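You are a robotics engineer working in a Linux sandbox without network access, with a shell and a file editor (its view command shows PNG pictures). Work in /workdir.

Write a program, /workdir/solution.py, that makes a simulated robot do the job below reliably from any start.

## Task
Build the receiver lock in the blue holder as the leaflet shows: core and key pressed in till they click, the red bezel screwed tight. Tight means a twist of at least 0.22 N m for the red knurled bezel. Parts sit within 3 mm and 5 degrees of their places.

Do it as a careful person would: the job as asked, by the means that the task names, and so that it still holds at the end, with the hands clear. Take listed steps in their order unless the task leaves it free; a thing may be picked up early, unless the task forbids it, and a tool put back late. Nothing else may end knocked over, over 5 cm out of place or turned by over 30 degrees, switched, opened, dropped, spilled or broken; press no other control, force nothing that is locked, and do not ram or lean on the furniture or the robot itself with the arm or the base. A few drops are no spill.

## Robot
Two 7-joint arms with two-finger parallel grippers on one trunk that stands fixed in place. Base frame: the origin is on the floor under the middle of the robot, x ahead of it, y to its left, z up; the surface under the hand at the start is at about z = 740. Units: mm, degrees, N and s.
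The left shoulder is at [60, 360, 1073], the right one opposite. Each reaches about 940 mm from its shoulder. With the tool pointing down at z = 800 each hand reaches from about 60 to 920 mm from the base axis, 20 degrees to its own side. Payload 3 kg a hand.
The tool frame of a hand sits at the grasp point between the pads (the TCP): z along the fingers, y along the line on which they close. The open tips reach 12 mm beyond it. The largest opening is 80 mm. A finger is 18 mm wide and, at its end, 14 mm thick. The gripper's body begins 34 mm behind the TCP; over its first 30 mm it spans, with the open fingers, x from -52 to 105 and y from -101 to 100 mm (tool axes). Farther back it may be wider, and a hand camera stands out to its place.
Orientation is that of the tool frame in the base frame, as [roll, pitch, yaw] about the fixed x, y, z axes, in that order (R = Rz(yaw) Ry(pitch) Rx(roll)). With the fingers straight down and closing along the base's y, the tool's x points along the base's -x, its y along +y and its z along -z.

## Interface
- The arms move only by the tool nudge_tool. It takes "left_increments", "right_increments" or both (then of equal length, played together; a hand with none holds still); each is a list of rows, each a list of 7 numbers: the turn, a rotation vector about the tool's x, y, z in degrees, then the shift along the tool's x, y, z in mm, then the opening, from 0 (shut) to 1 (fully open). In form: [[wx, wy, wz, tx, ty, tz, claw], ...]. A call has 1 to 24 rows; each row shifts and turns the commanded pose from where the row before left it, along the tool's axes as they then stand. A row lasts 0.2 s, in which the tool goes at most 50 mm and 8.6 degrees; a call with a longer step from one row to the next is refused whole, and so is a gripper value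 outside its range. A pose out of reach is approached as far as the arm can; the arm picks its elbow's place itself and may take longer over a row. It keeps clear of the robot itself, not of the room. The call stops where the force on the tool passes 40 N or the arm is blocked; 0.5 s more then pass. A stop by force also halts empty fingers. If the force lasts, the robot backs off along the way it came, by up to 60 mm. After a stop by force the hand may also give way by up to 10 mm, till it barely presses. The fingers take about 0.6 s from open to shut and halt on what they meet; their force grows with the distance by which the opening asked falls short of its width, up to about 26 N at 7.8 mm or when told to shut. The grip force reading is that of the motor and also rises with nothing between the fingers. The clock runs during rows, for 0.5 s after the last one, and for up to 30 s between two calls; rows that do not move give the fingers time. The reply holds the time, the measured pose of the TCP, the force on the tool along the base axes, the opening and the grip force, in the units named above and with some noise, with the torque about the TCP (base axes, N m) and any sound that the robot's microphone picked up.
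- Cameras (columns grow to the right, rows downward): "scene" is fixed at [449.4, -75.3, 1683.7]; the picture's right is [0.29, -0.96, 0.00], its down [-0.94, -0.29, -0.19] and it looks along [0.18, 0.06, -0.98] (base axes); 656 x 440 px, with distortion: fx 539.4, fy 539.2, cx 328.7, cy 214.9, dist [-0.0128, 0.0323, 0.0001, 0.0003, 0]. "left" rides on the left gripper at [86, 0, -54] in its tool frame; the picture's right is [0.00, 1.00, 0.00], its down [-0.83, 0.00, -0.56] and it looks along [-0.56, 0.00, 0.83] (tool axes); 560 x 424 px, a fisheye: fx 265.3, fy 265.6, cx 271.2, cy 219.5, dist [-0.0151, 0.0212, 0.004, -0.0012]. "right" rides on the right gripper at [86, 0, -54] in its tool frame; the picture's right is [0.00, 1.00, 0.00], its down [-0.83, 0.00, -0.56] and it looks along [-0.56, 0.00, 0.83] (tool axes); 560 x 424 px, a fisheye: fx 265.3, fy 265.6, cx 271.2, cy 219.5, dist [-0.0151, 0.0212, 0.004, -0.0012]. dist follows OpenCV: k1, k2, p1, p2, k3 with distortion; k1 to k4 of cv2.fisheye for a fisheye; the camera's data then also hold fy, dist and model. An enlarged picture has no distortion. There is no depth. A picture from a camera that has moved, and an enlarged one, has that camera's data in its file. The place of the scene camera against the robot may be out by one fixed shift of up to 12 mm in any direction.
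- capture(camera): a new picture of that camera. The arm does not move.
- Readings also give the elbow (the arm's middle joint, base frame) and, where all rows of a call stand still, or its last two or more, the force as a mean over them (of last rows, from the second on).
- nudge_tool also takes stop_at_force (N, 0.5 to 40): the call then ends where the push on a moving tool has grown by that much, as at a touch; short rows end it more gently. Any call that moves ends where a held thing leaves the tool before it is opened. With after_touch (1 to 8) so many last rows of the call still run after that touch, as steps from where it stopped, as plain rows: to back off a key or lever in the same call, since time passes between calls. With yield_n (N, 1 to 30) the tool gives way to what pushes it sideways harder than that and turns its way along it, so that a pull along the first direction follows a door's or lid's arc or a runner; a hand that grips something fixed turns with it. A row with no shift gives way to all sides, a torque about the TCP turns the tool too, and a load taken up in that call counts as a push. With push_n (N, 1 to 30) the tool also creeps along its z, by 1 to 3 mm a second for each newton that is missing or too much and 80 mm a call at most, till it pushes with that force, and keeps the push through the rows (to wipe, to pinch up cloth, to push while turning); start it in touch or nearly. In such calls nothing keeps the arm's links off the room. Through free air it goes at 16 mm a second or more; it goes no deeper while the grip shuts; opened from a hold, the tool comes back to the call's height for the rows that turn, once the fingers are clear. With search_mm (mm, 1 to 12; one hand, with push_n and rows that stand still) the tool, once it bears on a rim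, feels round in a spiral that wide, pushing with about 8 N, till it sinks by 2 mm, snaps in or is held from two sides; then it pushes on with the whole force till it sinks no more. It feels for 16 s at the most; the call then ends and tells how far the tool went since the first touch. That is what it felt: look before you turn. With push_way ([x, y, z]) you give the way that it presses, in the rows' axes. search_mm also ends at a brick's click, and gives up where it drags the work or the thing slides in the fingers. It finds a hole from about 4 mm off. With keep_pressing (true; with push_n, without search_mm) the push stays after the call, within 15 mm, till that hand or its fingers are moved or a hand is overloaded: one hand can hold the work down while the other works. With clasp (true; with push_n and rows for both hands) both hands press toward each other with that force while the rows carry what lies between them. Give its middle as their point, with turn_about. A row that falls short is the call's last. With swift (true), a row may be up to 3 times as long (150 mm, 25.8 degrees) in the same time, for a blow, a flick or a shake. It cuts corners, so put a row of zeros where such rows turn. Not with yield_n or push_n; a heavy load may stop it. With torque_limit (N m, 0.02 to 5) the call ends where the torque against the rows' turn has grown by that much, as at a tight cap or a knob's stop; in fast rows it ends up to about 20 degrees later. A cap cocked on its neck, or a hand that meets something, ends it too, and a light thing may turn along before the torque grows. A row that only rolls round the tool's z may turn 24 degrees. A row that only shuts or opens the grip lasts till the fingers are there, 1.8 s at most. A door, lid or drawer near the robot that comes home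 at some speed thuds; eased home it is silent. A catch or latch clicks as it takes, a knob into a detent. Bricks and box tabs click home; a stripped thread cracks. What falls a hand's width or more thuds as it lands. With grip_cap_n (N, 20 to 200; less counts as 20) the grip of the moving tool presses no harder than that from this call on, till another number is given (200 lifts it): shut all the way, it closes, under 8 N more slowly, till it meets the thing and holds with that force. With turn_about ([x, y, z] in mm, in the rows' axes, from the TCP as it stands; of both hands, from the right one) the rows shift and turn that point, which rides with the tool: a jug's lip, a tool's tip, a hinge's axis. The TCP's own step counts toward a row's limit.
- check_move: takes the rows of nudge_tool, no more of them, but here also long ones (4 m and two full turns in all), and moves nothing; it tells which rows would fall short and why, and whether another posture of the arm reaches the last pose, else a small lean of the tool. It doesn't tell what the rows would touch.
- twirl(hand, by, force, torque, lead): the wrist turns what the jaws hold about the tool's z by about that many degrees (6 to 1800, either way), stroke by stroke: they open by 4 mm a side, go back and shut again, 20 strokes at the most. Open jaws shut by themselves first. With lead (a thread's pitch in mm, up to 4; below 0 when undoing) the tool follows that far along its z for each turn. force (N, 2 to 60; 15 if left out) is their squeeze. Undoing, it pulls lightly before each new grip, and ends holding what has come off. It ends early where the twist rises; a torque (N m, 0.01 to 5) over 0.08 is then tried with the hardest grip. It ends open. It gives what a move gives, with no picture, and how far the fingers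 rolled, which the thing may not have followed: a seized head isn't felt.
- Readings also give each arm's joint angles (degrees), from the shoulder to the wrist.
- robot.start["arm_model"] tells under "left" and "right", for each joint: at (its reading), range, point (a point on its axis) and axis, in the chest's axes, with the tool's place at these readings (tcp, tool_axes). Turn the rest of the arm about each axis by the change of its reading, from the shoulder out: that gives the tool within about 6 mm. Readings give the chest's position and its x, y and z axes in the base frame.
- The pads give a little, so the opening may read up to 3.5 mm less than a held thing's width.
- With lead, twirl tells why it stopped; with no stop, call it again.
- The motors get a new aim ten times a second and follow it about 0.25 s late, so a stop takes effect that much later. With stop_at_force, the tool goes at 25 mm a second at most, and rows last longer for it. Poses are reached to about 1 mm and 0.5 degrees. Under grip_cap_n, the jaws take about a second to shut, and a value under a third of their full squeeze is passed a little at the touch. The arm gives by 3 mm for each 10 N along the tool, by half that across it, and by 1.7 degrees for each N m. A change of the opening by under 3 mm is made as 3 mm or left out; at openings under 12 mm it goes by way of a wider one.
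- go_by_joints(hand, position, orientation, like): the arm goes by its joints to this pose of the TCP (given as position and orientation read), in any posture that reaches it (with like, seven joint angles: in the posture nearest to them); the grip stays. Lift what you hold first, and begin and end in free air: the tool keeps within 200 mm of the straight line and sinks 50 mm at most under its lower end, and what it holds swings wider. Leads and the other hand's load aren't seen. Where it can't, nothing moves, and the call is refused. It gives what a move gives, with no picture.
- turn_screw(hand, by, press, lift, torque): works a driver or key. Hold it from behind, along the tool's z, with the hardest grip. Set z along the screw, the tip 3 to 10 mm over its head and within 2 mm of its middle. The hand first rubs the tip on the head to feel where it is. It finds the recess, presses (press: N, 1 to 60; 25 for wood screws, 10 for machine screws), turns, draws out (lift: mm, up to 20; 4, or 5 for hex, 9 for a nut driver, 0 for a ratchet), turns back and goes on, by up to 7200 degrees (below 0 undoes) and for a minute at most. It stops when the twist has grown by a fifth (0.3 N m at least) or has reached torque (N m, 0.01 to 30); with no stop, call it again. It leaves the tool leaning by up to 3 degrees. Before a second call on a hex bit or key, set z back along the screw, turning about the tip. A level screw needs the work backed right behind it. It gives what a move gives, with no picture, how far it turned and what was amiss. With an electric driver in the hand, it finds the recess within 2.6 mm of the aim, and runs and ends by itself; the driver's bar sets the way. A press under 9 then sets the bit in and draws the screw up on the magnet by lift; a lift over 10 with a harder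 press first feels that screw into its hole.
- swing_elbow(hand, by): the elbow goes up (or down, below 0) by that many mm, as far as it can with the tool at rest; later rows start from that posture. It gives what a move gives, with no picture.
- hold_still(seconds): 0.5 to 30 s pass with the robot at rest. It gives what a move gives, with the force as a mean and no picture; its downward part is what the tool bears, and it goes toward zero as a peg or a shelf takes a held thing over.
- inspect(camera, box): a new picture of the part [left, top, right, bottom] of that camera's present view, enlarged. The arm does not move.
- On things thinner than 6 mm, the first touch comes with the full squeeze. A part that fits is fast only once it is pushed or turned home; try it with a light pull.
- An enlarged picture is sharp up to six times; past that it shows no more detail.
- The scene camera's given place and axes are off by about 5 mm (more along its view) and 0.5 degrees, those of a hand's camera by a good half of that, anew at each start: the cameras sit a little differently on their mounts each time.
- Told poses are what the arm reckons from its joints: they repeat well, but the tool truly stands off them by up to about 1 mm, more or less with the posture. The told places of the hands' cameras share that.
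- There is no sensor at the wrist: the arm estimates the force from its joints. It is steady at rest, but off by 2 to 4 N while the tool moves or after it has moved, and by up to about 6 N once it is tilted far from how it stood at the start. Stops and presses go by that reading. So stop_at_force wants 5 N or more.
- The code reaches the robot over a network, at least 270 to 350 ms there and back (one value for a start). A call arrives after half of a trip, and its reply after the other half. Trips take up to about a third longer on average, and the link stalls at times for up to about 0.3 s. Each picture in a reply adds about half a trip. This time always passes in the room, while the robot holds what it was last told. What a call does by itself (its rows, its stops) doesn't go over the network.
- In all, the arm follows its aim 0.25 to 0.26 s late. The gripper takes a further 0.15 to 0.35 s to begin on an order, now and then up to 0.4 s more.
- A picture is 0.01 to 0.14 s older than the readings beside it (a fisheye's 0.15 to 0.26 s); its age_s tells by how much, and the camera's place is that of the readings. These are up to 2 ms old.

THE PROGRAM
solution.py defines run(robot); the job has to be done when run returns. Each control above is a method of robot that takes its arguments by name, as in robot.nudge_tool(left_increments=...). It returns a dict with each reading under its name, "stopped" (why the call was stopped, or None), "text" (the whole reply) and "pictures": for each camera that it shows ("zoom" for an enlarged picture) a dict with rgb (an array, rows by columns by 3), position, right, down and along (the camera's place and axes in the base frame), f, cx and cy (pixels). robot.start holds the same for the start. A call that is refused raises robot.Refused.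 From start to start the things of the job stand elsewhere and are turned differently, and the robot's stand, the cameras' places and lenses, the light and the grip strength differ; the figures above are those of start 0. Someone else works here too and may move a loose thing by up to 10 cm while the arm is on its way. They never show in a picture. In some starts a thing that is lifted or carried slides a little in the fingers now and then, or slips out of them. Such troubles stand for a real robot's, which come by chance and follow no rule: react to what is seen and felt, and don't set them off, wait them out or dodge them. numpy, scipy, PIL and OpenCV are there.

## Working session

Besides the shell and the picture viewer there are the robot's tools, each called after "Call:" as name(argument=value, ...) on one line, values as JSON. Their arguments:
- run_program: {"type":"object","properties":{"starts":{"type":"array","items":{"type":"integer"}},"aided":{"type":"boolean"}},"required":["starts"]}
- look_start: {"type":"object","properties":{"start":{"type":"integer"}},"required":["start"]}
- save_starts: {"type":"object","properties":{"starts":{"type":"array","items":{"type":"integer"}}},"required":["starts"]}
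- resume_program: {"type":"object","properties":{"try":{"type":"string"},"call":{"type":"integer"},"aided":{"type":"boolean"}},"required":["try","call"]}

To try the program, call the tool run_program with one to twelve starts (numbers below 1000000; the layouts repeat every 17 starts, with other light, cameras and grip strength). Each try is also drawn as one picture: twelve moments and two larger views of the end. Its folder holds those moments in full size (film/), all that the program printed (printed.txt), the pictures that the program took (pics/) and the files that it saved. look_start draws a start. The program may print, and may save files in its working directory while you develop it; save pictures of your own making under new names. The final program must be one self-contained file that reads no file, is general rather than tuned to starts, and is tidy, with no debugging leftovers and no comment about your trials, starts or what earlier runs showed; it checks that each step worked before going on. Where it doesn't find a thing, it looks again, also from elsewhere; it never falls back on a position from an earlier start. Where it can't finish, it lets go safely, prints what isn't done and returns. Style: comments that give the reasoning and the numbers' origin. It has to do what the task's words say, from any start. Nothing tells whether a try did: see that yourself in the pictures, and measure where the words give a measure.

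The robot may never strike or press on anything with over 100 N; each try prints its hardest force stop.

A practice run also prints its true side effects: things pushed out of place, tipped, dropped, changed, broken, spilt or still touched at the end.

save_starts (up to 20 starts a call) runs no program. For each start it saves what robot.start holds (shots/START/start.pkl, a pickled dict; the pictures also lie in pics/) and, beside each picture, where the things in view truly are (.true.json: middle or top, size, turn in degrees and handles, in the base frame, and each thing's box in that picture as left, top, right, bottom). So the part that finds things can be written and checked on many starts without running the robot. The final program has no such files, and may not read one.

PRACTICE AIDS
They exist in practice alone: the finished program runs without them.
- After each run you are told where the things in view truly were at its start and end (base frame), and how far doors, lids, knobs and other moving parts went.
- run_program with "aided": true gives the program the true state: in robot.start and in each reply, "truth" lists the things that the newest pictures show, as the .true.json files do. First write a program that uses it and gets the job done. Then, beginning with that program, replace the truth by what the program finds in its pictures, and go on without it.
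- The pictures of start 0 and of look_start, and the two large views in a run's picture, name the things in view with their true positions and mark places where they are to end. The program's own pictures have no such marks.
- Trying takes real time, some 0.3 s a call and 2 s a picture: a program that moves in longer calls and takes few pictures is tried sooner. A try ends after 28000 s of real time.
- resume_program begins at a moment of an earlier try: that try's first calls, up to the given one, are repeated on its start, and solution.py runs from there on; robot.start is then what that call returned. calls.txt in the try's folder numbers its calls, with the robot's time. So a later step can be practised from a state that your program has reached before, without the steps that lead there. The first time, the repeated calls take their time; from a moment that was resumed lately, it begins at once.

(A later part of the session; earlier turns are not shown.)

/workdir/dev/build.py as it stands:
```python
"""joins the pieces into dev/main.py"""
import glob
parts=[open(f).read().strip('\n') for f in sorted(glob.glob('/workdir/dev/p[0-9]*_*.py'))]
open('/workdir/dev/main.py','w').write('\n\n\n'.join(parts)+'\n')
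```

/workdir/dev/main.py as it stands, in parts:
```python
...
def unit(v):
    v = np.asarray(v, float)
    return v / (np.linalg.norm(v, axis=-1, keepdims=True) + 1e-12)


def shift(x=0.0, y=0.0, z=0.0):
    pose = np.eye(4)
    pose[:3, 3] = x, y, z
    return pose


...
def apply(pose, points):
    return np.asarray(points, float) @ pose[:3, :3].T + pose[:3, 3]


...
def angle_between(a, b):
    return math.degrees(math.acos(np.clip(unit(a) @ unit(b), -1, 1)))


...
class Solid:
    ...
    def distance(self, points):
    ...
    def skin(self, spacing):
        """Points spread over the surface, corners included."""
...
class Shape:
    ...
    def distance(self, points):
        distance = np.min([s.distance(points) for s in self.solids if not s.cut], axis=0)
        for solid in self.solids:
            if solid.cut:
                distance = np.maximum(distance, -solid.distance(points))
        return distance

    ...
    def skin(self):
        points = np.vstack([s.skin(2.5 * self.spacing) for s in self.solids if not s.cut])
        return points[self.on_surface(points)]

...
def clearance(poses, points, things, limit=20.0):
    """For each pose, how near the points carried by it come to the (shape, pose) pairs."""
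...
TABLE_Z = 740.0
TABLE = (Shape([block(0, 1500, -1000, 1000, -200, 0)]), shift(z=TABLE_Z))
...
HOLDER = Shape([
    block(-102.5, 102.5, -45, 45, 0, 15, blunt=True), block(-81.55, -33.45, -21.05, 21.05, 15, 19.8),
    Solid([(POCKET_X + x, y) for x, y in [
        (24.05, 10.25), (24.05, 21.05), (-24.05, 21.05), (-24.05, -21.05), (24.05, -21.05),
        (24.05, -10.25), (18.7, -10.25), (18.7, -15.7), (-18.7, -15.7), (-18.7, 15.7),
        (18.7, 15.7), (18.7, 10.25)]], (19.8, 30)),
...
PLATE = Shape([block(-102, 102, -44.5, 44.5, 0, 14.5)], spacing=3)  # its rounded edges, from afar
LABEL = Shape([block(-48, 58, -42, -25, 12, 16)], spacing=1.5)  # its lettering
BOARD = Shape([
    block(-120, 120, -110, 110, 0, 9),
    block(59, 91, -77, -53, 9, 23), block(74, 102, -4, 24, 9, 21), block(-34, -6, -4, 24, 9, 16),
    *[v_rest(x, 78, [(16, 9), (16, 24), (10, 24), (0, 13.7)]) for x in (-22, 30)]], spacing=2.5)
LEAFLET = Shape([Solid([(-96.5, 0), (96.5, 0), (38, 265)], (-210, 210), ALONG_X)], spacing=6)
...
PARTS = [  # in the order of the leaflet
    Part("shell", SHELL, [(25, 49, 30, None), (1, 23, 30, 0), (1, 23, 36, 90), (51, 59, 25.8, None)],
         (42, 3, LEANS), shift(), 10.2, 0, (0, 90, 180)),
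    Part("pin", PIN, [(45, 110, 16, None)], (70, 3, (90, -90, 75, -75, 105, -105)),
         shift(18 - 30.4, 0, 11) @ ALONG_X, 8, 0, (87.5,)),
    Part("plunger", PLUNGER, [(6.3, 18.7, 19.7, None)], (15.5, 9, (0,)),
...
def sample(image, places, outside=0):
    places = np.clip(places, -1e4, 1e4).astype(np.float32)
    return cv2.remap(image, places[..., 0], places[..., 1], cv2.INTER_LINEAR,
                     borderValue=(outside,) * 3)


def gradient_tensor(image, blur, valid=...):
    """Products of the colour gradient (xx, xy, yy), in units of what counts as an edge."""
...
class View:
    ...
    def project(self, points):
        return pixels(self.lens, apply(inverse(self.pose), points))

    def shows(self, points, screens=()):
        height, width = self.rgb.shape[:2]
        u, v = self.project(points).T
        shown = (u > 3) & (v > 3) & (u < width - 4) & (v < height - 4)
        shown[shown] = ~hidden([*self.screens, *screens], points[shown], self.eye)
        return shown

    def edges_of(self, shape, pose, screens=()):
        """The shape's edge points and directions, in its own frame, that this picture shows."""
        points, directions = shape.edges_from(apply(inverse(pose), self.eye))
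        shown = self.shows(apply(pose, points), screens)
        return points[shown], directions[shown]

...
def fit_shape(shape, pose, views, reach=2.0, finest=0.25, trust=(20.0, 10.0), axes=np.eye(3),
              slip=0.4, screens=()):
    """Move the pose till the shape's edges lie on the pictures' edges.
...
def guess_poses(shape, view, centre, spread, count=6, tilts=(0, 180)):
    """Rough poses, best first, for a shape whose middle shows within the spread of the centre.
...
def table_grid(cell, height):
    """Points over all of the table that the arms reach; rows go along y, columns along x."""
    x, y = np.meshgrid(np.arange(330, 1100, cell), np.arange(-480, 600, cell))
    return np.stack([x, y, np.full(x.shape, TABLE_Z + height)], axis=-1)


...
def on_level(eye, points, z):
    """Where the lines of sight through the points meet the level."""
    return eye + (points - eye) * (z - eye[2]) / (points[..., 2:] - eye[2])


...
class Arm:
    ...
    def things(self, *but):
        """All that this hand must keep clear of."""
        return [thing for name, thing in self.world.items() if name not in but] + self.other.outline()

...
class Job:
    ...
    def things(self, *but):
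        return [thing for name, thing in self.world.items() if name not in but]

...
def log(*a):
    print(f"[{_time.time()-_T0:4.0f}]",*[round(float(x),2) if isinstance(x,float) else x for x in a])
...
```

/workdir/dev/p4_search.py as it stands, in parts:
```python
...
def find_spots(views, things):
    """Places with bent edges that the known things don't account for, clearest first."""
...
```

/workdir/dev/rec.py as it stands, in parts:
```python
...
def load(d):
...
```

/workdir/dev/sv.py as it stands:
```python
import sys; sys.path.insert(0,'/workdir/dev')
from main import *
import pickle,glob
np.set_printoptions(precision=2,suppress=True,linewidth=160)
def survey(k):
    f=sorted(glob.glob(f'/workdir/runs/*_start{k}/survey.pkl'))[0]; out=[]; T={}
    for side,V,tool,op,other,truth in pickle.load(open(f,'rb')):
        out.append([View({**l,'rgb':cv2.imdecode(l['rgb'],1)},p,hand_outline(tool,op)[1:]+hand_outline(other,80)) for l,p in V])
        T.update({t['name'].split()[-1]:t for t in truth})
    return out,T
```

View /workdir/tmp/m.png

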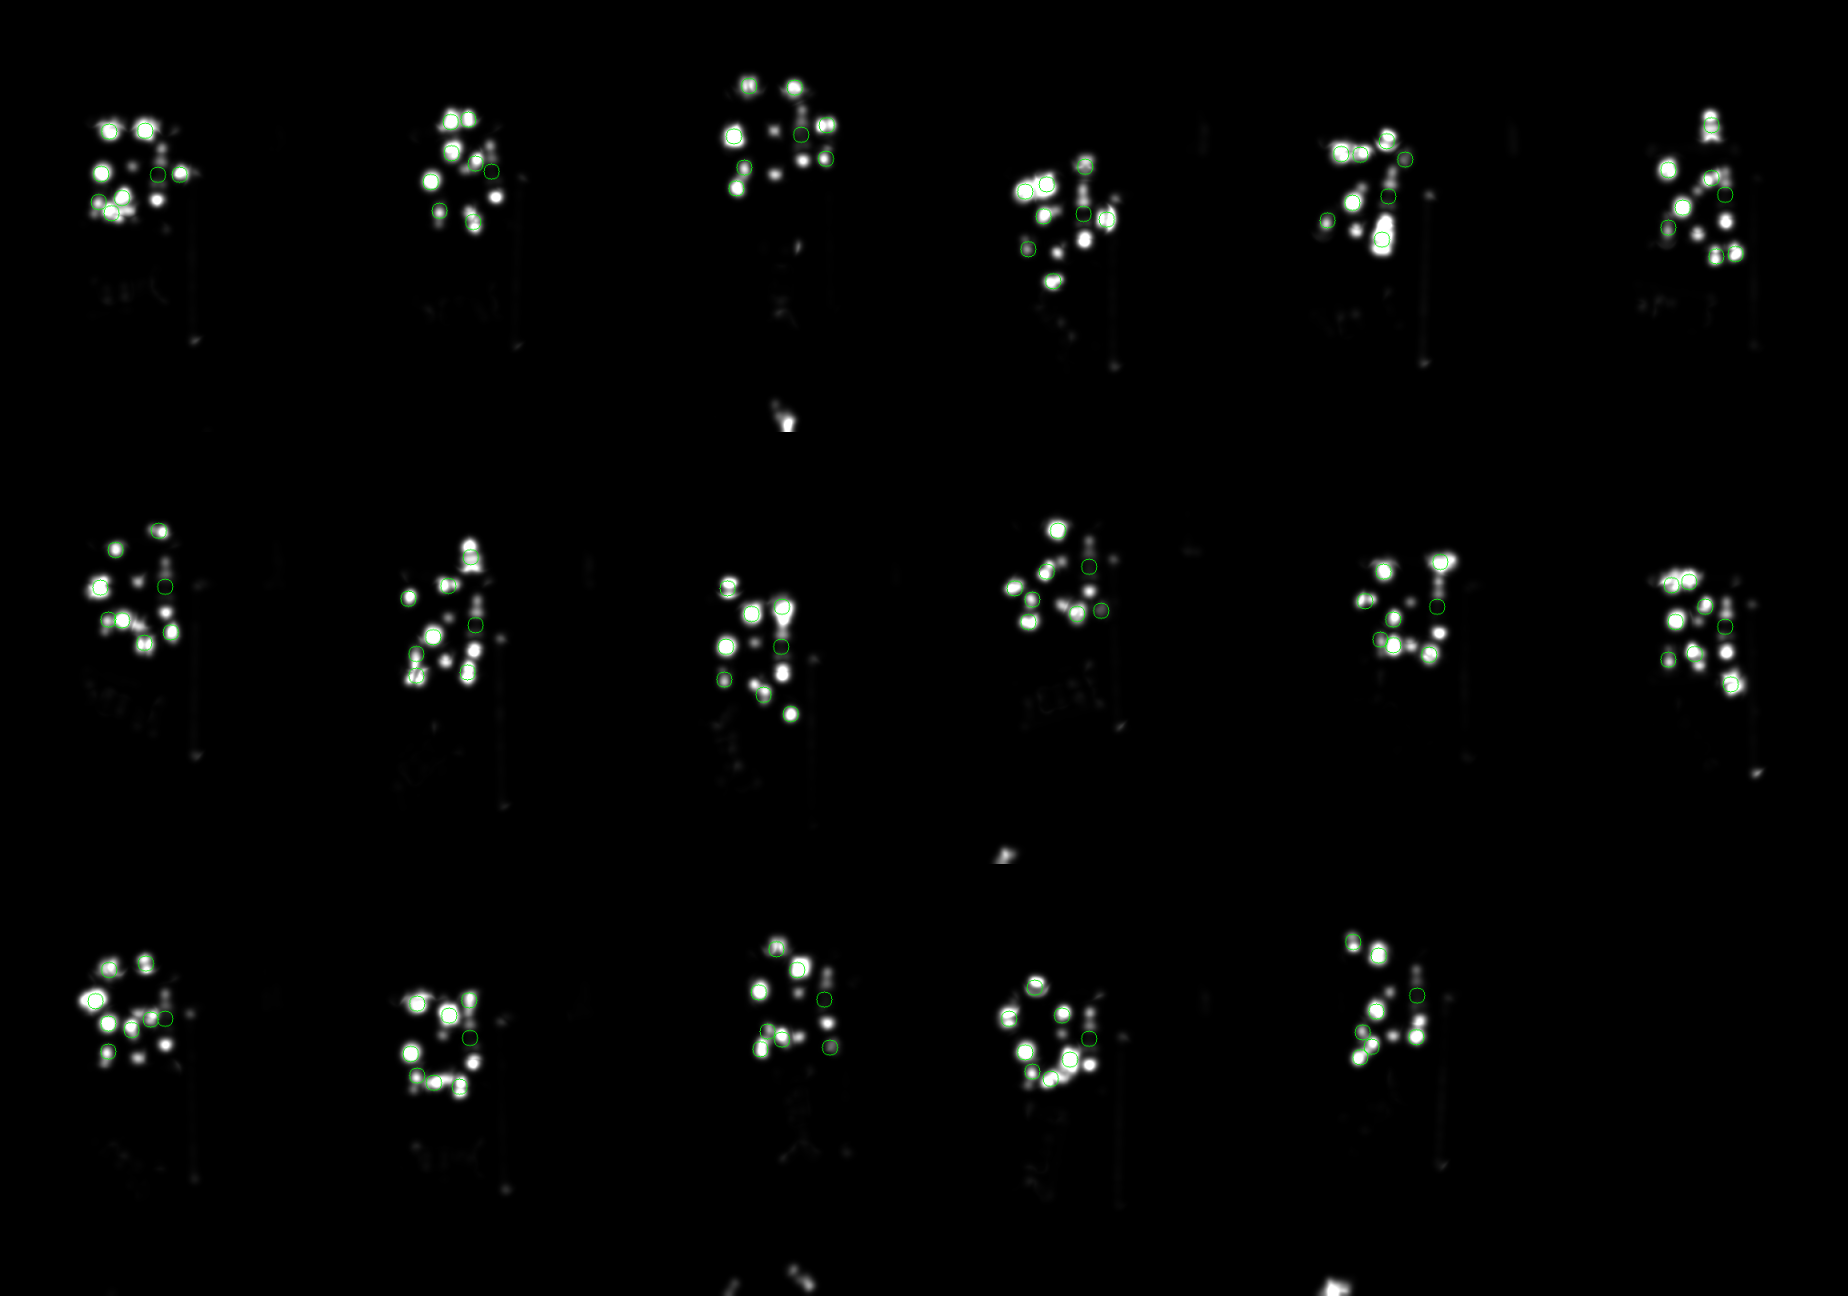

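```bash
cd /workdir; cat >> dev/p4_search.py <<'E'


def settle(shape, pose, eye, ground):
    """The pose, moved along the line of sight till the shape rests on the ground."""
    sight = unit(apply(pose, shape.middle) - eye)
    poses = np.array([shift(*(step * sight)) @ pose for step in np.arange(-45, 40, 1.5)])
    return poses[np.argmax(clearance(poses, shape.skin[::7], ground, limit=1) < 0)]


def colour_of(shape, pose, view):
    """The middling colour of the shape's surface, against that of the whole picture."""
    points = apply(pose, shape.skin[::5])
    points = points[view.shows(points, [(shape, pose)])]
    if not len(points):
        return np.ones(3)
    return np.median(sample(view.rgb, view.project(points)[None])[0], axis=0) \
        / np.median(view.rgb[::8, ::8], axis=(0, 1))
E
python3 dev/build.py; cat > dev/t14.py <<'E'
from sv import *
import time
cv2.setNumThreads(1)
F=pickle.load(open('/workdir/tmp/fix.pkl','rb')); S=dict(holder=HOLDER,board=BOARD,leaflet=LEAFLET)
for k in map(int,sys.argv[1:]):
    V,T=survey(k); things=[(S[n],p) for n,p in F[k].items()]+[(PLATE,F[k]['holder']),(LABEL,F[k]['holder'])]
    tiles=V[0][1:]+V[1][1:]; t0=time.time(); m,spots=find_spots(tiles,things); t1=time.time(); ground=[TABLE]+things[1:3]
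    spots=[s for s,w in spots if w>.06 and s[1]>-400]; R=[]; tg=0
    for s in spots:
        def cost(v): return np.abs(v.project(s)-280).max()/280+(0 if v.shows(s[None])[0] else 9)
        v=min(tiles,key=cost)
        for p in PARTS:
            t=time.time(); G=guess_poses(p.shape,v,s,70 if p.name=='pin' else 20,3,(85,95) if p.name=='pin' else (0,180)); tg+=time.time()-t
            for g in G:
                g=settle(p.shape,g,v.eye,ground)
                f=fit_shape(p.shape,g,[v],reach=3,finest=.5,trust=(15,3),slip=.01)
                R.append((p.name,f.share,f.length,f.pose,colour_of(p.shape,f.pose,v)))
    pickle.dump(R,open(f'/workdir/tmp/R{k}.pkl','wb'))
    print(k,len(spots),round(t1-t0,1),round(tg,1),round(time.time()-t1,1))
    for p in PARTS:
        r=[(round((x[1]-.35)*x[2]),round(float(x[1]),2),int(np.linalg.norm(apply(x[3],p.shape.middle)-T[p.name]['centre'])),round(angle_between(x[3][:3,2],Z))) for x in R if x[0]==p.name and x[2]]
        r.sort(reverse=True); print('  ',p.name,T[p.name]['tilt'],[x for x in r if x[2]<12][:1],[x for x in r if x[2]>=12][:2])
E
export OMP_NUM_THREADS=1 OPENBLAS_NUM_THREADS=1; (python3 dev/t14.py 0 1 > tmp/o1 &  python3 dev/t14.py 2 9 > tmp/o2; wait); cat tmp/o1 tmp/o2
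```

```text
0 17 1.2 29.5 37.2
   shell 0 [(29, 0.39, 3, 3)] [(21, 0.47, 148, 162), (18, 0.43, 89, 173)]
   pin 90 [(22, 0.4, 4, 88)] [(-30, 0.1, 34, 105), (-30, 0.03, 141, 77)]
   plunger 90 [(19, 0.48, 3, 91)] [(38, 0.6, 140, 13), (12, 0.43, 159, 46)]
   barrel 0 [(31, 0.49, 4, 156)] [(56, 0.6, 89, 92), (50, 0.57, 86, 77)]
   core 80 [(-9, 0.32, 2, 83)] [(47, 0.55, 41, 157), (46, 0.54, 41, 157)]
   boot 0 [(47, 0.44, 3, 1)] [(31, 0.49, 158, 95), (28, 0.47, 156, 95)]
   bezel 0 [(75, 0.56, 2, 2)] [(63, 0.6, 491, 98), (41, 0.53, 146, 84)]
   key 3 [(11, 0.44, 10, 19)] [(25, 0.5, 429, 19), (24, 0.54, 146, 29)]
1 13 0.6 11.8 17.5
   shell 23 [(-15, 0.33, 1, 22)] [(18, 0.46, 230, 150), (15, 0.42, 28, 174)]
   pin 90 [(31, 0.42, 2, 89)] [(-7, 0.23, 113, 97), (-19, 0.25, 121, 89)]
   plunger 90 [(19, 0.48, 1, 90)] [(19, 0.47, 44, 44), (13, 0.43, 41, 36)]
   barrel 0 [(37, 0.49, 0, 1)] [(25, 0.49, 135, 76), (24, 0.48, 140, 89)]
   core 80 [(6, 0.37, 2, 81)] [(38, 0.53, 152, 150), (31, 0.5, 153, 150)]
   boot 0 [(66, 0.48, 1, 176)] [(24, 0.43, 153, 93), (19, 0.45, 52, 102)]
   bezel 0 [(89, 0.6, 1, 1)] [(47, 0.55, 157, 78), (30, 0.41, 90, 171)]
   key 3 [(27, 0.55, 10, 4)] [(25, 0.53, 12, 4), (20, 0.52, 77, 31)]
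2 14 1.2 22.6 28.2
   shell 0 [(57, 0.43, 3, 2)] [(38, 0.56, 138, 167), (33, 0.48, 331, 151)]
   pin 90 [(18, 0.43, 6, 96)] [(-6, 0.32, 14, 85), (-16, 0.29, 33, 100)]
   plunger 90 [(20, 0.47, 4, 91)] [(18, 0.48, 248, 57), (10, 0.42, 61, 77)]
   barrel 90 [(17, 0.43, 2, 91)] [(55, 0.6, 177, 92), (51, 0.58, 130, 87)]
   core 50 [(42, 0.47, 8, 50)] [(-15, 0.29, 185, 82), (-18, 0.28, 247, 67)]
   boot 24 [(103, 0.57, 4, 24)] [(29, 0.5, 220, 92), (27, 0.49, 220, 88)]
   bezel 29 [(98, 0.65, 5, 29)] [(68, 0.64, 159, 102), (28, 0.41, 201, 162)]
   key 3 [(31, 0.64, 11, 4)] [(29, 0.62, 12, 24), (28, 0.52, 74, 161)]
9 16 0.6 11.3 17.4
   shell 0 [(71, 0.45, 4, 0)] [(32, 0.49, 76, 178), (25, 0.52, 185, 167)]
   pin 90 [(-19, 0.27, 1, 84)] [(2, 0.36, 86, 89), (-18, 0.23, 114, 73)]
   plunger 0 [(33, 0.56, 1, 3)] [(12, 0.43, 231, 21), (10, 0.42, 166, 62)]
   barrel 0 [(53, 0.54, 1, 1)] [(56, 0.6, 123, 91), (51, 0.58, 136, 91)]
   core 80 [(10, 0.39, 3, 82)] [(11, 0.39, 97, 156), (10, 0.39, 96, 157)]
   boot 0 [(85, 0.51, 2, 179)] [(44, 0.5, 134, 89), (22, 0.45, 137, 104)]
   bezel 19 [(93, 0.62, 3, 19)] [(39, 0.56, 182, 95), (37, 0.51, 351, 90)]
   key 3 [(26, 0.56, 10, 4)] [(21, 0.45, 393, 108), (19, 0.52, 193, 23)]
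```

```bash
cd /workdir; sed -i 's/R.append((p.name,f.share,f.length,f.pose,colour_of(p.shape,f.pose,v)))/R.append((p.name,f.share,f.length,f.pose,colour_of(p.shape,f.pose,v),tiles.index(v)))/' dev/t14.py; export OMP_NUM_THREADS=1 OPENBLAS_NUM_THREADS=1; (python3 dev/t14.py 0 1 2 3 4 5 6 7 > tmp/o1 &  python3 dev/t14.py 8 9 10 11 12 13 14 15 16 > tmp/o2; wait); cat > dev/t15.py <<'E'
from sv import *
D={}
for k in range(17):
    V,T=survey(k); R=pickle.load(open(f'/workdir/tmp/R{k}.pkl','rb'))
    for p in PARTS:
        r=[x for x in R if x[0]==p.name and x[2] and np.linalg.norm(apply(x[3],p.shape.middle)-T[p.name]['centre'])<13]
        if not r: print('missing',k,p.name); continue
        x=max(r,key=lambda x:(x[1]-.25)*x[2]); c=np.log(x[4]); e=round(angle_between(x[3][:3,2],Z))
        D.setdefault(p.name,[]).append(f"{k}:{x[1]:.2f} t{e}/{T[p.name]['tilt']} L{c.mean():.1f} rg{c[0]-c[1]:.2f} gb{c[1]-c[2]:.2f}")
for n,v in D.items(): print(n,' | '.join(v))
E
python3 dev/t15.py
```

```text
missing 7 key
missing 10 key
shell 0:0.39 t3/0 L0.5 rg0.06 gb-0.01 | 1:0.33 t22/23 L-0.4 rg0.12 gb0.08 | 2:0.43 t2/0 L-0.1 rg0.03 gb-0.05 | 3:0.41 t4/0 L-0.5 rg0.02 gb-0.07 | 4:0.46 t3/0 L-0.3 rg0.01 gb0.01 | 5:0.40 t88/90 L0.1 rg0.01 gb-0.04 | 6:0.49 t1/0 L-0.4 rg0.04 gb0.05 | 7:0.44 t88/90 L0.5 rg0.01 gb-0.05 | 8:0.56 t0/0 L-0.2 rg0.06 gb-0.04 | 9:0.45 t0/0 L-0.3 rg0.01 gb-0.05 | 10:0.35 t7/0 L0.1 rg0.05 gb-0.03 | 11:0.39 t14/16 L-0.1 rg-0.03 gb0.04 | 12:0.49 t0/0 L-0.2 rg0.08 gb0.05 | 13:0.40 t3/0 L-0.4 rg-0.02 gb-0.01 | 14:0.48 t0/0 L0.1 rg0.05 gb-0.02 | 15:0.36 t5/0 L-0.5 rg0.01 gb-0.01 | 16:0.47 t1/0 L-0.1 rg-0.01 gb-0.03
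pin 0:0.40 t88/90 L-0.4 rg0.07 gb0.09 | 1:0.42 t89/90 L-0.4 rg0.02 gb0.01 | 2:0.43 t96/90 L-0.5 rg0.05 gb0.18 | 3:0.51 t89/90 L-0.1 rg0.15 gb0.06 | 4:0.39 t88/90 L-0.2 rg0.13 gb0.05 | 5:0.22 t87/90 L-0.2 rg-0.02 gb-0.00 | 6:0.21 t80/90 L-0.2 rg-0.06 gb0.14 | 7:0.43 t89/90 L-0.2 rg0.12 gb0.06 | 8:0.30 t78/90 L-0.2 rg0.15 gb0.10 | 9:0.27 t84/90 L-0.4 rg0.04 gb0.02 | 10:0.39 t96/90 L-0.1 rg-0.04 gb-0.05 | 11:0.36 t90/90 L-0.2 rg0.07 gb0.07 | 12:0.27 t81/90 L-0.4 rg0.05 gb0.01 | 13:0.31 t81/90 L-0.3 rg0.01 gb0.02 | 14:0.37 t88/90 L-0.3 rg0.00 gb0.18 | 15:0.20 t88/90 L-0.2 rg-0.00 gb-0.00 | 16:0.28 t97/90 L-0.5 rg0.13 gb0.10
plunger 0:0.48 t91/90 L-0.8 rg-0.15 gb-0.08 | 1:0.48 t90/90 L-0.6 rg0.03 gb-0.02 | 2:0.47 t91/90 L-1.2 rg-0.07 gb-0.01 | 3:0.60 t3/0 L-0.5 rg0.15 gb0.06 | 4:0.55 t14/0 L-0.3 rg0.02 gb-0.05 | 5:0.58 t90/90 L-0.8 rg-0.12 gb0.00 | 6:0.60 t3/0 L-0.5 rg0.16 gb0.08 | 7:0.57 t2/0 L-0.5 rg0.02 gb0.01 | 8:0.63 t4/180 L-0.5 rg-0.16 gb-0.08 | 9:0.56 t3/0 L-0.7 rg0.12 gb0.04 | 10:0.55 t3/0 L-0.3 rg0.02 gb-0.01 | 11:0.65 t17/0 L-0.3 rg0.09 gb0.05 | 12:0.65 t8/0 L-0.6 rg0.10 gb0.02 | 13:0.53 t13/0 L-0.0 rg0.11 gb0.15 | 14:0.60 t3/0 L-0.6 rg-0.10 gb-0.04 | 15:0.57 t17/0 L-0.4 rg-0.02 gb0.11 | 16:0.58 t1/0 L-0.7 rg0.05 gb0.19
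barrel 0:0.46 t1/0 L-0.8 rg0.31 gb0.65 | 1:0.49 t1/0 L-0.7 rg0.26 gb0.64 | 2:0.43 t91/90 L-0.3 rg0.16 gb0.52 | 3:0.48 t91/90 L-0.4 rg0.23 gb0.42 | 4:0.50 t86/90 L-0.3 rg0.19 gb0.36 | 5:0.46 t157/0 L-0.4 rg0.13 gb0.73 | 6:0.48 t1/0 L-0.8 rg0.38 gb0.78 | 7:0.53 t1/0 L-0.7 rg0.26 gb0.54 | 8:0.49 t91/90 L-0.6 rg0.09 gb0.51 | 9:0.54 t1/0 L-0.8 rg0.28 gb0.61 | 10:0.47 t1/0 L-0.6 rg0.27 gb0.63 | 11:0.55 t4/0 L-0.8 rg0.22 gb0.85 | 12:0.46 t92/90 L-0.6 rg0.13 gb0.52 | 13:0.55 t0/0 L-0.7 rg0.26 gb0.66 | 14:0.49 t1/0 L-0.9 rg0.32 gb0.53 | 15:0.46 t84/90 L-0.3 rg0.21 gb0.64 | 16:0.45 t91/90 L-0.7 rg0.17 gb0.54
core 0:0.32 t83/80 L-0.5 rg0.11 gb0.09 | 1:0.37 t81/80 L-0.5 rg0.03 gb0.12 | 2:0.47 t50/50 L-0.7 rg0.04 gb0.10 | 3:0.30 t82/81 L-0.5 rg-0.09 gb0.09 | 4:0.34 t82/80 L-0.6 rg0.04 gb0.04 | 5:0.33 t81/80 L-0.5 rg0.10 gb0.11 | 6:0.24 t85/81 L-0.3 rg-0.01 gb0.04 | 7:0.35 t82/80 L-0.8 rg0.03 gb0.05 | 8:0.32 t76/74 L-0.2 rg-0.07 gb0.01 | 9:0.39 t82/80 L-0.7 rg0.15 gb0.22 | 10:0.41 t84/80 L-0.6 rg0.07 gb0.10 | 11:0.46 t82/80 L-0.6 rg0.12 gb0.12 | 12:0.44 t82/80 L-0.8 rg0.22 gb0.24 | 13:0.35 t84/80 L-0.7 rg0.14 gb0.20 | 14:0.43 t81/80 L-0.4 rg0.08 gb0.16 | 15:0.34 t88/88 L-0.5 rg0.06 gb0.08 | 16:0.40 t84/81 L-0.5 rg0.03 gb0.06
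boot 0:0.44 t1/0 L-1.4 rg0.10 gb0.16 | 1:0.48 t176/0 L-1.7 rg0.14 gb0.23 | 2:0.57 t24/24 L-1.7 rg0.04 gb-0.02 | 3:0.53 t0/0 L-1.8 rg0.08 gb0.01 | 4:0.54 t1/0 L-1.8 rg0.01 gb0.01 | 5:0.58 t1/0 L-1.9 rg0.17 gb0.17 | 6:0.55 t19/19 L-1.9 rg0.05 gb0.14 | 7:0.60 t23/23 L-1.5 rg0.15 gb0.09 | 8:0.62 t180/0 L-1.9 rg0.09 gb0.08 | 9:0.51 t1/0 L-1.8 rg0.16 gb0.19 | 10:0.39 t1/0 L-0.7 rg0.19 gb0.06 | 11:0.60 t0/0 L-1.9 rg0.05 gb0.08 | 12:0.55 t22/23 L-1.5 rg0.02 gb0.02 | 13:0.61 t179/0 L-1.8 rg0.15 gb0.18 | 14:0.56 t160/21 L-1.4 rg0.07 gb0.01 | 15:0.59 t20/21 L-1.8 rg-0.03 gb0.03 | 16:0.60 t180/0 L-1.7 rg0.17 gb0.20
bezel 0:0.56 t2/0 L-0.6 rg0.64 gb0.20 | 1:0.60 t1/0 L-0.7 rg0.63 gb0.27 | 2:0.65 t29/29 L-1.2 rg1.14 gb0.48 | 3:0.57 t27/26 L-0.9 rg1.01 gb0.15 | 4:0.46 t3/0 L-0.4 rg0.52 gb0.06 | 5:0.56 t2/0 L-0.6 rg0.57 gb0.24 | 6:0.58 t2/0 L-0.8 rg0.71 gb0.22 | 7:0.51 t3/0 L-0.5 rg0.47 gb0.14 | 8:0.60 t1/0 L-0.7 rg0.67 gb0.20 | 9:0.62 t19/19 L-0.9 rg0.83 gb0.15 | 10:0.58 t1/0 L-0.6 rg0.67 gb0.18 | 11:0.65 t1/0 L-0.8 rg0.63 gb0.26 | 12:0.69 t1/0 L-0.8 rg0.70 gb0.22 | 13:0.55 t2/0 L-0.6 rg0.54 gb0.13 | 14:0.50 t5/0 L-0.6 rg0.76 gb0.21 | 15:0.56 t2/0 L-0.5 rg0.46 gb0.13 | 16:0.59 t1/0 L-0.9 rg0.87 gb0.34
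key 0:0.51 t4/3 L-0.6 rg0.39 gb0.41 | 1:0.55 t4/3 L-0.6 rg0.34 gb0.44 | 2:0.64 t4/3 L-0.7 rg0.44 gb0.43 | 3:0.62 t4/3 L-0.5 rg0.33 gb0.48 | 4:0.46 t11/3 L-0.4 rg0.21 gb0.22 | 5:0.43 t6/3 L-0.4 rg0.30 gb0.32 | 6:0.59 t5/3 L-0.8 rg0.45 gb0.45 | 8:0.61 t3/3 L-0.5 rg0.36 gb0.52 | 9:0.56 t4/3 L-0.8 rg0.48 gb0.48 | 11:0.33 t104/3 L-0.6 rg0.10 gb0.19 | 12:0.58 t5/3 L-0.7 rg0.50 gb0.42 | 13:0.53 t4/3 L-0.7 rg0.42 gb0.31 | 14:0.66 t3/3 L-0.2 rg0.29 gb0.34 | 15:0.52 t4/3 L-0.6 rg0.35 gb0.38 | 16:0.62 t4/3 L-0.7 rg0.41 gb0.42
```

```bash
cd /workdir; cat > dev/t15.py <<'E'
from sv import *
F=pickle.load(open('/workdir/tmp/fix.pkl','rb')); S=dict(holder=HOLDER,board=BOARD,leaflet=LEAFLET)
P={p.name:p for p in PARTS}; rows=[]
def plan_of(view,things):
    cell=2.0; grid=table_grid(cell,16)
    tensor = gradient_tensor(view.rgb, 1.5); power = tensor[..., :1] + tensor[..., 2:]
    tensor = cv2.GaussianBlur(tensor * np.clip(power / 3 - 0.3, 0, 1) / (power + 1e-6), (0, 0), 2)
    feet = on_level(view.eye, grid, TABLE_Z).reshape(-1, 3)
    free = view.shows(feet, [thing for thing in things if thing[0] in (LEAFLET, LABEL)]).reshape(grid.shape[:2]).astype(np.uint8)
    for shape, pose in things:
        known = on_level(view.eye, apply(pose, view.edges_of(shape, pose)[0]), grid[0, 0, 2])
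        column, row = np.clip(np.rint((known - grid[0, 0])[:, :2] / cell).astype(int), 0, np.array(free.shape[::-1]) - 1).T
        free[row, column] = 0
    t=sample(tensor, view.project(grid)) * cv2.erode(free, np.ones((4, 4)))[..., None]
    return t[...,0]+t[...,2]
for k in range(17):
    V,T=survey(k); R=pickle.load(open(f'/workdir/tmp/R{k}.pkl','rb')); tiles=V[0][1:]+V[1][1:]
    things=[(S[n],p) for n,p in F[k].items()]+[(PLATE,F[k]['holder']),(LABEL,F[k]['holder'])]
    plans=[plan_of(v,things) for v in tiles]
    white=[np.median(np.vstack([v.rgb[::8,::8].reshape(-1,3) for v in W[1:]]),axis=0) for W in V]
    for n,share,length,pose,c,i in R:
        if not length: continue
        sh=P[n].shape; v=tiles[i]; c=np.log(c*np.median(v.rgb[::8,::8],axis=(0,1))/white[i//4]+1e-3)
        q=(on_level(v.eye,apply(pose,sh.skin[::3]),756)[:,:2]-[330,-480])/2
        m=np.ones(plans[i].shape,np.uint8); cv2.fillConvexPoly(m,cv2.convexHull(np.rint(q).astype(np.int32)),0); d=2*cv2.distanceTransform(m,cv2.DIST_L2,3)
        ring=plans[i][(d>3)&(d<9)]; inner=plans[i][d<=3]
        ok=np.linalg.norm(apply(pose,sh.middle)-T[n]['centre'])<13
        on=min(P,key=lambda q:P[q].shape.distance(np.zeros((1,3)))[0]*0+np.linalg.norm((apply(pose,sh.middle)-T[q]['centre'])[:2])-(45 if q=='pin' else 0))
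        rows.append(dict(k=k,n=n,ok=ok,on=on,share=share,length=length,L=c.mean(),rg=c[0]-c[1],gb=c[1]-c[2],ring=ring.mean(),ringsum=ring.sum(),inner=inner.mean(),innersum=inner.sum(),pose=pose))
pickle.dump(rows,open('/workdir/tmp/rows.pkl','wb'))
E
python3 dev/t15.py; cat > dev/t16.py <<'E'
from sv import *
rows=pickle.load(open('/workdir/tmp/rows.pkl','rb')); K=['share','length','L','rg','gb','ring','inner']
for p in PARTS:
    B=[max([r for r in rows if r['n']==p.name and r['k']==k and r['ok']] or [None],key=lambda r:r and (r['share']-.25)*r['length']) for k in range(17)]; B=[b for b in B if b]
    print(p.name,*[f"{q} {np.percentile([b[q] for b in B],[0,50,100]).round(2)}" for q in K])
E
python3 dev/t16.py
```

```text
shell share [0.33 0.43 0.56] length [397.44 709.18 736.74] L [-0.46 -0.18  0.52] rg [-0.06  0.    0.08] gb [-0.12 -0.06  0.03] ring [0.01 0.07 0.25] inner [0.38 0.56 0.69]
pin share [0.2  0.36 0.51] length [221.26 441.65 447.41] L [-0.4  -0.23 -0.05] rg [-0.03  0.08  0.17] gb [-0.07  0.06  0.19] ring [0.01 0.06 0.15] inner [0.2  0.44 0.53]
plunger share [0.47 0.57 0.65] length [120.68 153.83 160.58] L [-1.09 -0.39 -0.03] rg [-0.12  0.01  0.19] gb [-0.1   0.01  0.12] ring [0.04 0.16 0.31] inner [0.25 0.42 0.78]
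barrel share [0.43 0.48 0.55] length [199.62 245.75 278.51] L [-0.9  -0.58 -0.22] rg [0.05 0.21 0.41] gb [0.37 0.55 0.78] ring [0.01 0.12 0.34] inner [0.24 0.59 0.8 ]
core share [0.24 0.35 0.47] length [243.68 293.03 338.24] L [-0.66 -0.37 -0.08] rg [-0.1   0.09  0.2 ] gb [-0.04  0.1   0.17] ring [0.01 0.1  0.29] inner [0.48 0.66 0.78]
boot share [0.39 0.56 0.62] length [450.02 512.61 521.92] L [-1.78 -1.49 -1.04] rg [-0.04  0.08  0.18] gb [-0.1   0.08  0.15] ring [0.03 0.08 0.18] inner [0.36 0.45 0.68]
bezel share [0.46 0.58 0.69] length [324.34 358.06 363.61] L [-1.6  -0.38 -0.09] rg [0.47 0.64 1.03] gb [0.06 0.16 0.41] ring [0.07 0.19 0.25] inner [0.37 0.63 0.68]
key share [0.33 0.56 0.66] length [ 99.1  130.44 222.06] L [-0.56 -0.26 -0.02] rg [0.09 0.35 0.45] gb [0.13 0.33 0.49] ring [0.01 0.04 0.08] inner [0.23 0.43 0.49]
```

```bash
cd /workdir; cat > dev/t16.py <<'E'
from sv import *
rows=pickle.load(open('/workdir/tmp/rows.pkl','rb'))
C=dict(shell=(0,0,0),pin=(-.2,.05,.05),plunger=(-.5,0,0),barrel=(-.55,.2,.55),core=(-.4,.05,.1),boot=(-1.5,.05,.05),bezel=(-.6,.7,.2),key=(-.3,.35,.35))
def merit(r,a=1,b=.04,c=.0):
    d=(np.array([r['L'],r['rg'],r['gb']])-C[r['n']])/[.5,.15,.15]
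    if r['n']=='bezel': d[1]=min(d[1],0)
    return r['share']-a*r['ring']-b*(d**2).sum()+c*r['inner']
for a,b,c in ((.5,.04,0),(1,.04,0),(.5,.04,.2),(.7,.03,.3)):
  print(a,b,c)
  for p in PARTS:
    out=[]
    for k in range(17):
        R=[r for r in rows if r['n']==p.name and r['k']==k]
        g=max([merit(r,a,b,c) for r in R if r['ok']],default=-9); w=max([r for r in R if not r['ok']],key=lambda r:merit(r,a,b,c))
        out.append((g-merit(w,a,b,c),k,g,w['on']))
    out.sort(); print('  ',p.name,f"min true {min(o[2] for o in out if o[2]>-9):.2f}",*[f"{k}:{m:.2f}({on})" for m,k,g,on in out[:6]])
E
python3 dev/t16.py
```

```text
0.5 0.04 0
   shell min true 0.26 2:-0.26(pin) 7:-0.13(bezel) 0:-0.13(pin) 12:-0.11(core) 16:-0.09(bezel) 15:-0.08(pin)
   pin min true 0.14 8:-0.09(pin) 16:-0.07(pin) 9:-0.07(pin) 14:-0.06(pin) 5:-0.05(pin) 11:-0.01(shell)
   plunger min true 0.32 2:0.03(pin) 1:0.07(shell) 0:0.08(pin) 3:0.08(core) 11:0.09(shell) 16:0.09(key)
   barrel min true 0.28 3:0.12(pin) 5:0.13(pin) 15:0.20(pin) 8:0.21(core) 6:0.26(pin) 0:0.31(pin)
   core min true 0.14 3:-0.10(core) 5:-0.09(plunger) 10:-0.03(barrel) 6:-0.00(plunger) 8:0.01(plunger) 7:0.01(bezel)
   boot min true 0.29 10:0.17(pin) 9:0.19(pin) 5:0.20(plunger) 3:0.23(core) 12:0.25(pin) 11:0.26(core)
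   bezel min true 0.30 10:0.26(bezel) 15:0.35(key) 4:0.46(key) 7:0.46(barrel) 13:0.54(boot) 8:0.54(bezel)
   key min true 0.08 7:-9.19(barrel) 10:-9.03(pin) 11:-0.04(plunger) 5:0.08(plunger) 4:0.09(shell) 13:0.20(barrel)
1 0.04 0
   shell min true 0.17 2:-0.37(pin) 7:-0.24(bezel) 0:-0.20(pin) 12:-0.19(core) 16:-0.10(bezel) 15:-0.08(pin)
   pin min true 0.09 8:-0.13(pin) 5:-0.08(pin) 9:-0.05(pin) 16:-0.05(pin) 11:-0.04(shell) 14:-0.04(pin)
   plunger min true 0.25 3:-0.01(core) 2:-0.00(pin) 16:-0.00(key) 7:0.02(pin) 10:0.04(barrel) 13:0.05(pin)
   barrel min true 0.11 3:-0.04(pin) 5:0.07(pin) 15:0.11(pin) 8:0.16(key) 11:0.26(pin) 0:0.29(key)
   core min true 0.12 5:-0.15(plunger) 3:-0.14(core) 10:-0.11(barrel) 7:-0.05(bezel) 0:-0.02(pin) 15:0.02(pin)
   boot min true 0.23 10:0.11(pin) 5:0.13(plunger) 9:0.16(pin) 3:0.16(core) 0:0.26(pin) 2:0.28(pin)
   bezel min true 0.19 10:0.26(bezel) 15:0.30(key) 7:0.35(barrel) 4:0.43(key) 13:0.46(boot) 8:0.50(key)
   key min true 0.04 7:-9.17(barrel) 10:-9.03(pin) 11:-0.04(plunger) 5:0.06(plunger) 4:0.14(shell) 13:0.22(barrel)
0.5 0.04 0.2
   shell min true 0.35 2:-0.15(pin) 7:-0.04(core) 11:-0.03(pin) 15:-0.03(boot) 12:-0.02(core) 0:-0.02(pin)
   pin min true 0.23 14:-0.06(pin) 16:-0.04(pin) 9:-0.04(pin) 8:-0.02(pin) 5:0.04(boot) 11:0.07(shell)
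   plunger min true 0.39 2:-0.01(pin) 16:0.09(pin) 1:0.11(shell) 11:0.12(shell) 15:0.12(key) 3:0.13(core)
   barrel min true 0.41 3:0.18(pin) 5:0.18(pin) 15:0.27(pin) 6:0.30(pin) 11:0.32(pin) 0:0.32(core)
   core min true 0.27 3:-0.03(core) 8:-0.03(plunger) 5:-0.02(plunger) 6:0.02(plunger) 10:0.03(barrel) 7:0.08(bezel)
   boot min true 0.42 9:0.26(pin) 10:0.27(barrel) 12:0.29(pin) 5:0.30(plunger) 11:0.32(core) 3:0.32(core)
   bezel min true 0.43 10:0.26(bezel) 15:0.43(key) 7:0.54(barrel) 8:0.55(bezel) 4:0.55(key) 13:0.58(boot)
   key min true 0.12 7:-9.26(barrel) 10:-9.14(core) 11:-0.12(core) 4:0.14(shell) 5:0.16(plunger) 3:0.24(barrel)
0.7 0.03 0.3
   shell min true 0.39 2:-0.13(pin) 7:-0.07(core) 15:-0.02(boot) 11:-0.02(pin) 12:-0.01(core) 3:-0.01(barrel)
   pin min true 0.26 14:-0.04(pin) 9:-0.02(pin) 8:-0.02(pin) 16:-0.01(pin) 5:0.06(boot) 15:0.08(pin)
   plunger min true 0.43 2:0.02(pin) 16:0.06(pin) 10:0.10(barrel) 15:0.12(key) 3:0.12(core) 11:0.13(pin)
   barrel min true 0.43 3:0.13(pin) 5:0.18(pin) 0:0.22(core) 15:0.24(pin) 11:0.26(plunger) 14:0.28(core)
   core min true 0.35 8:-0.03(plunger) 3:-0.01(core) 5:0.00(plunger) 10:0.03(barrel) 6:0.04(plunger) 7:0.08(bezel)
   boot min true 0.46 10:0.23(barrel) 9:0.23(pin) 5:0.28(plunger) 3:0.28(core) 12:0.29(pin) 2:0.32(pin)
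   bezel min true 0.48 10:0.26(bezel) 15:0.41(key) 13:0.43(boot) 8:0.47(bezel) 7:0.47(core) 4:0.48(pin)
   key min true 0.18 7:-9.30(barrel) 10:-9.21(core) 11:-0.15(core) 4:0.16(shell) 5:0.19(plunger) 3:0.24(barrel)
```

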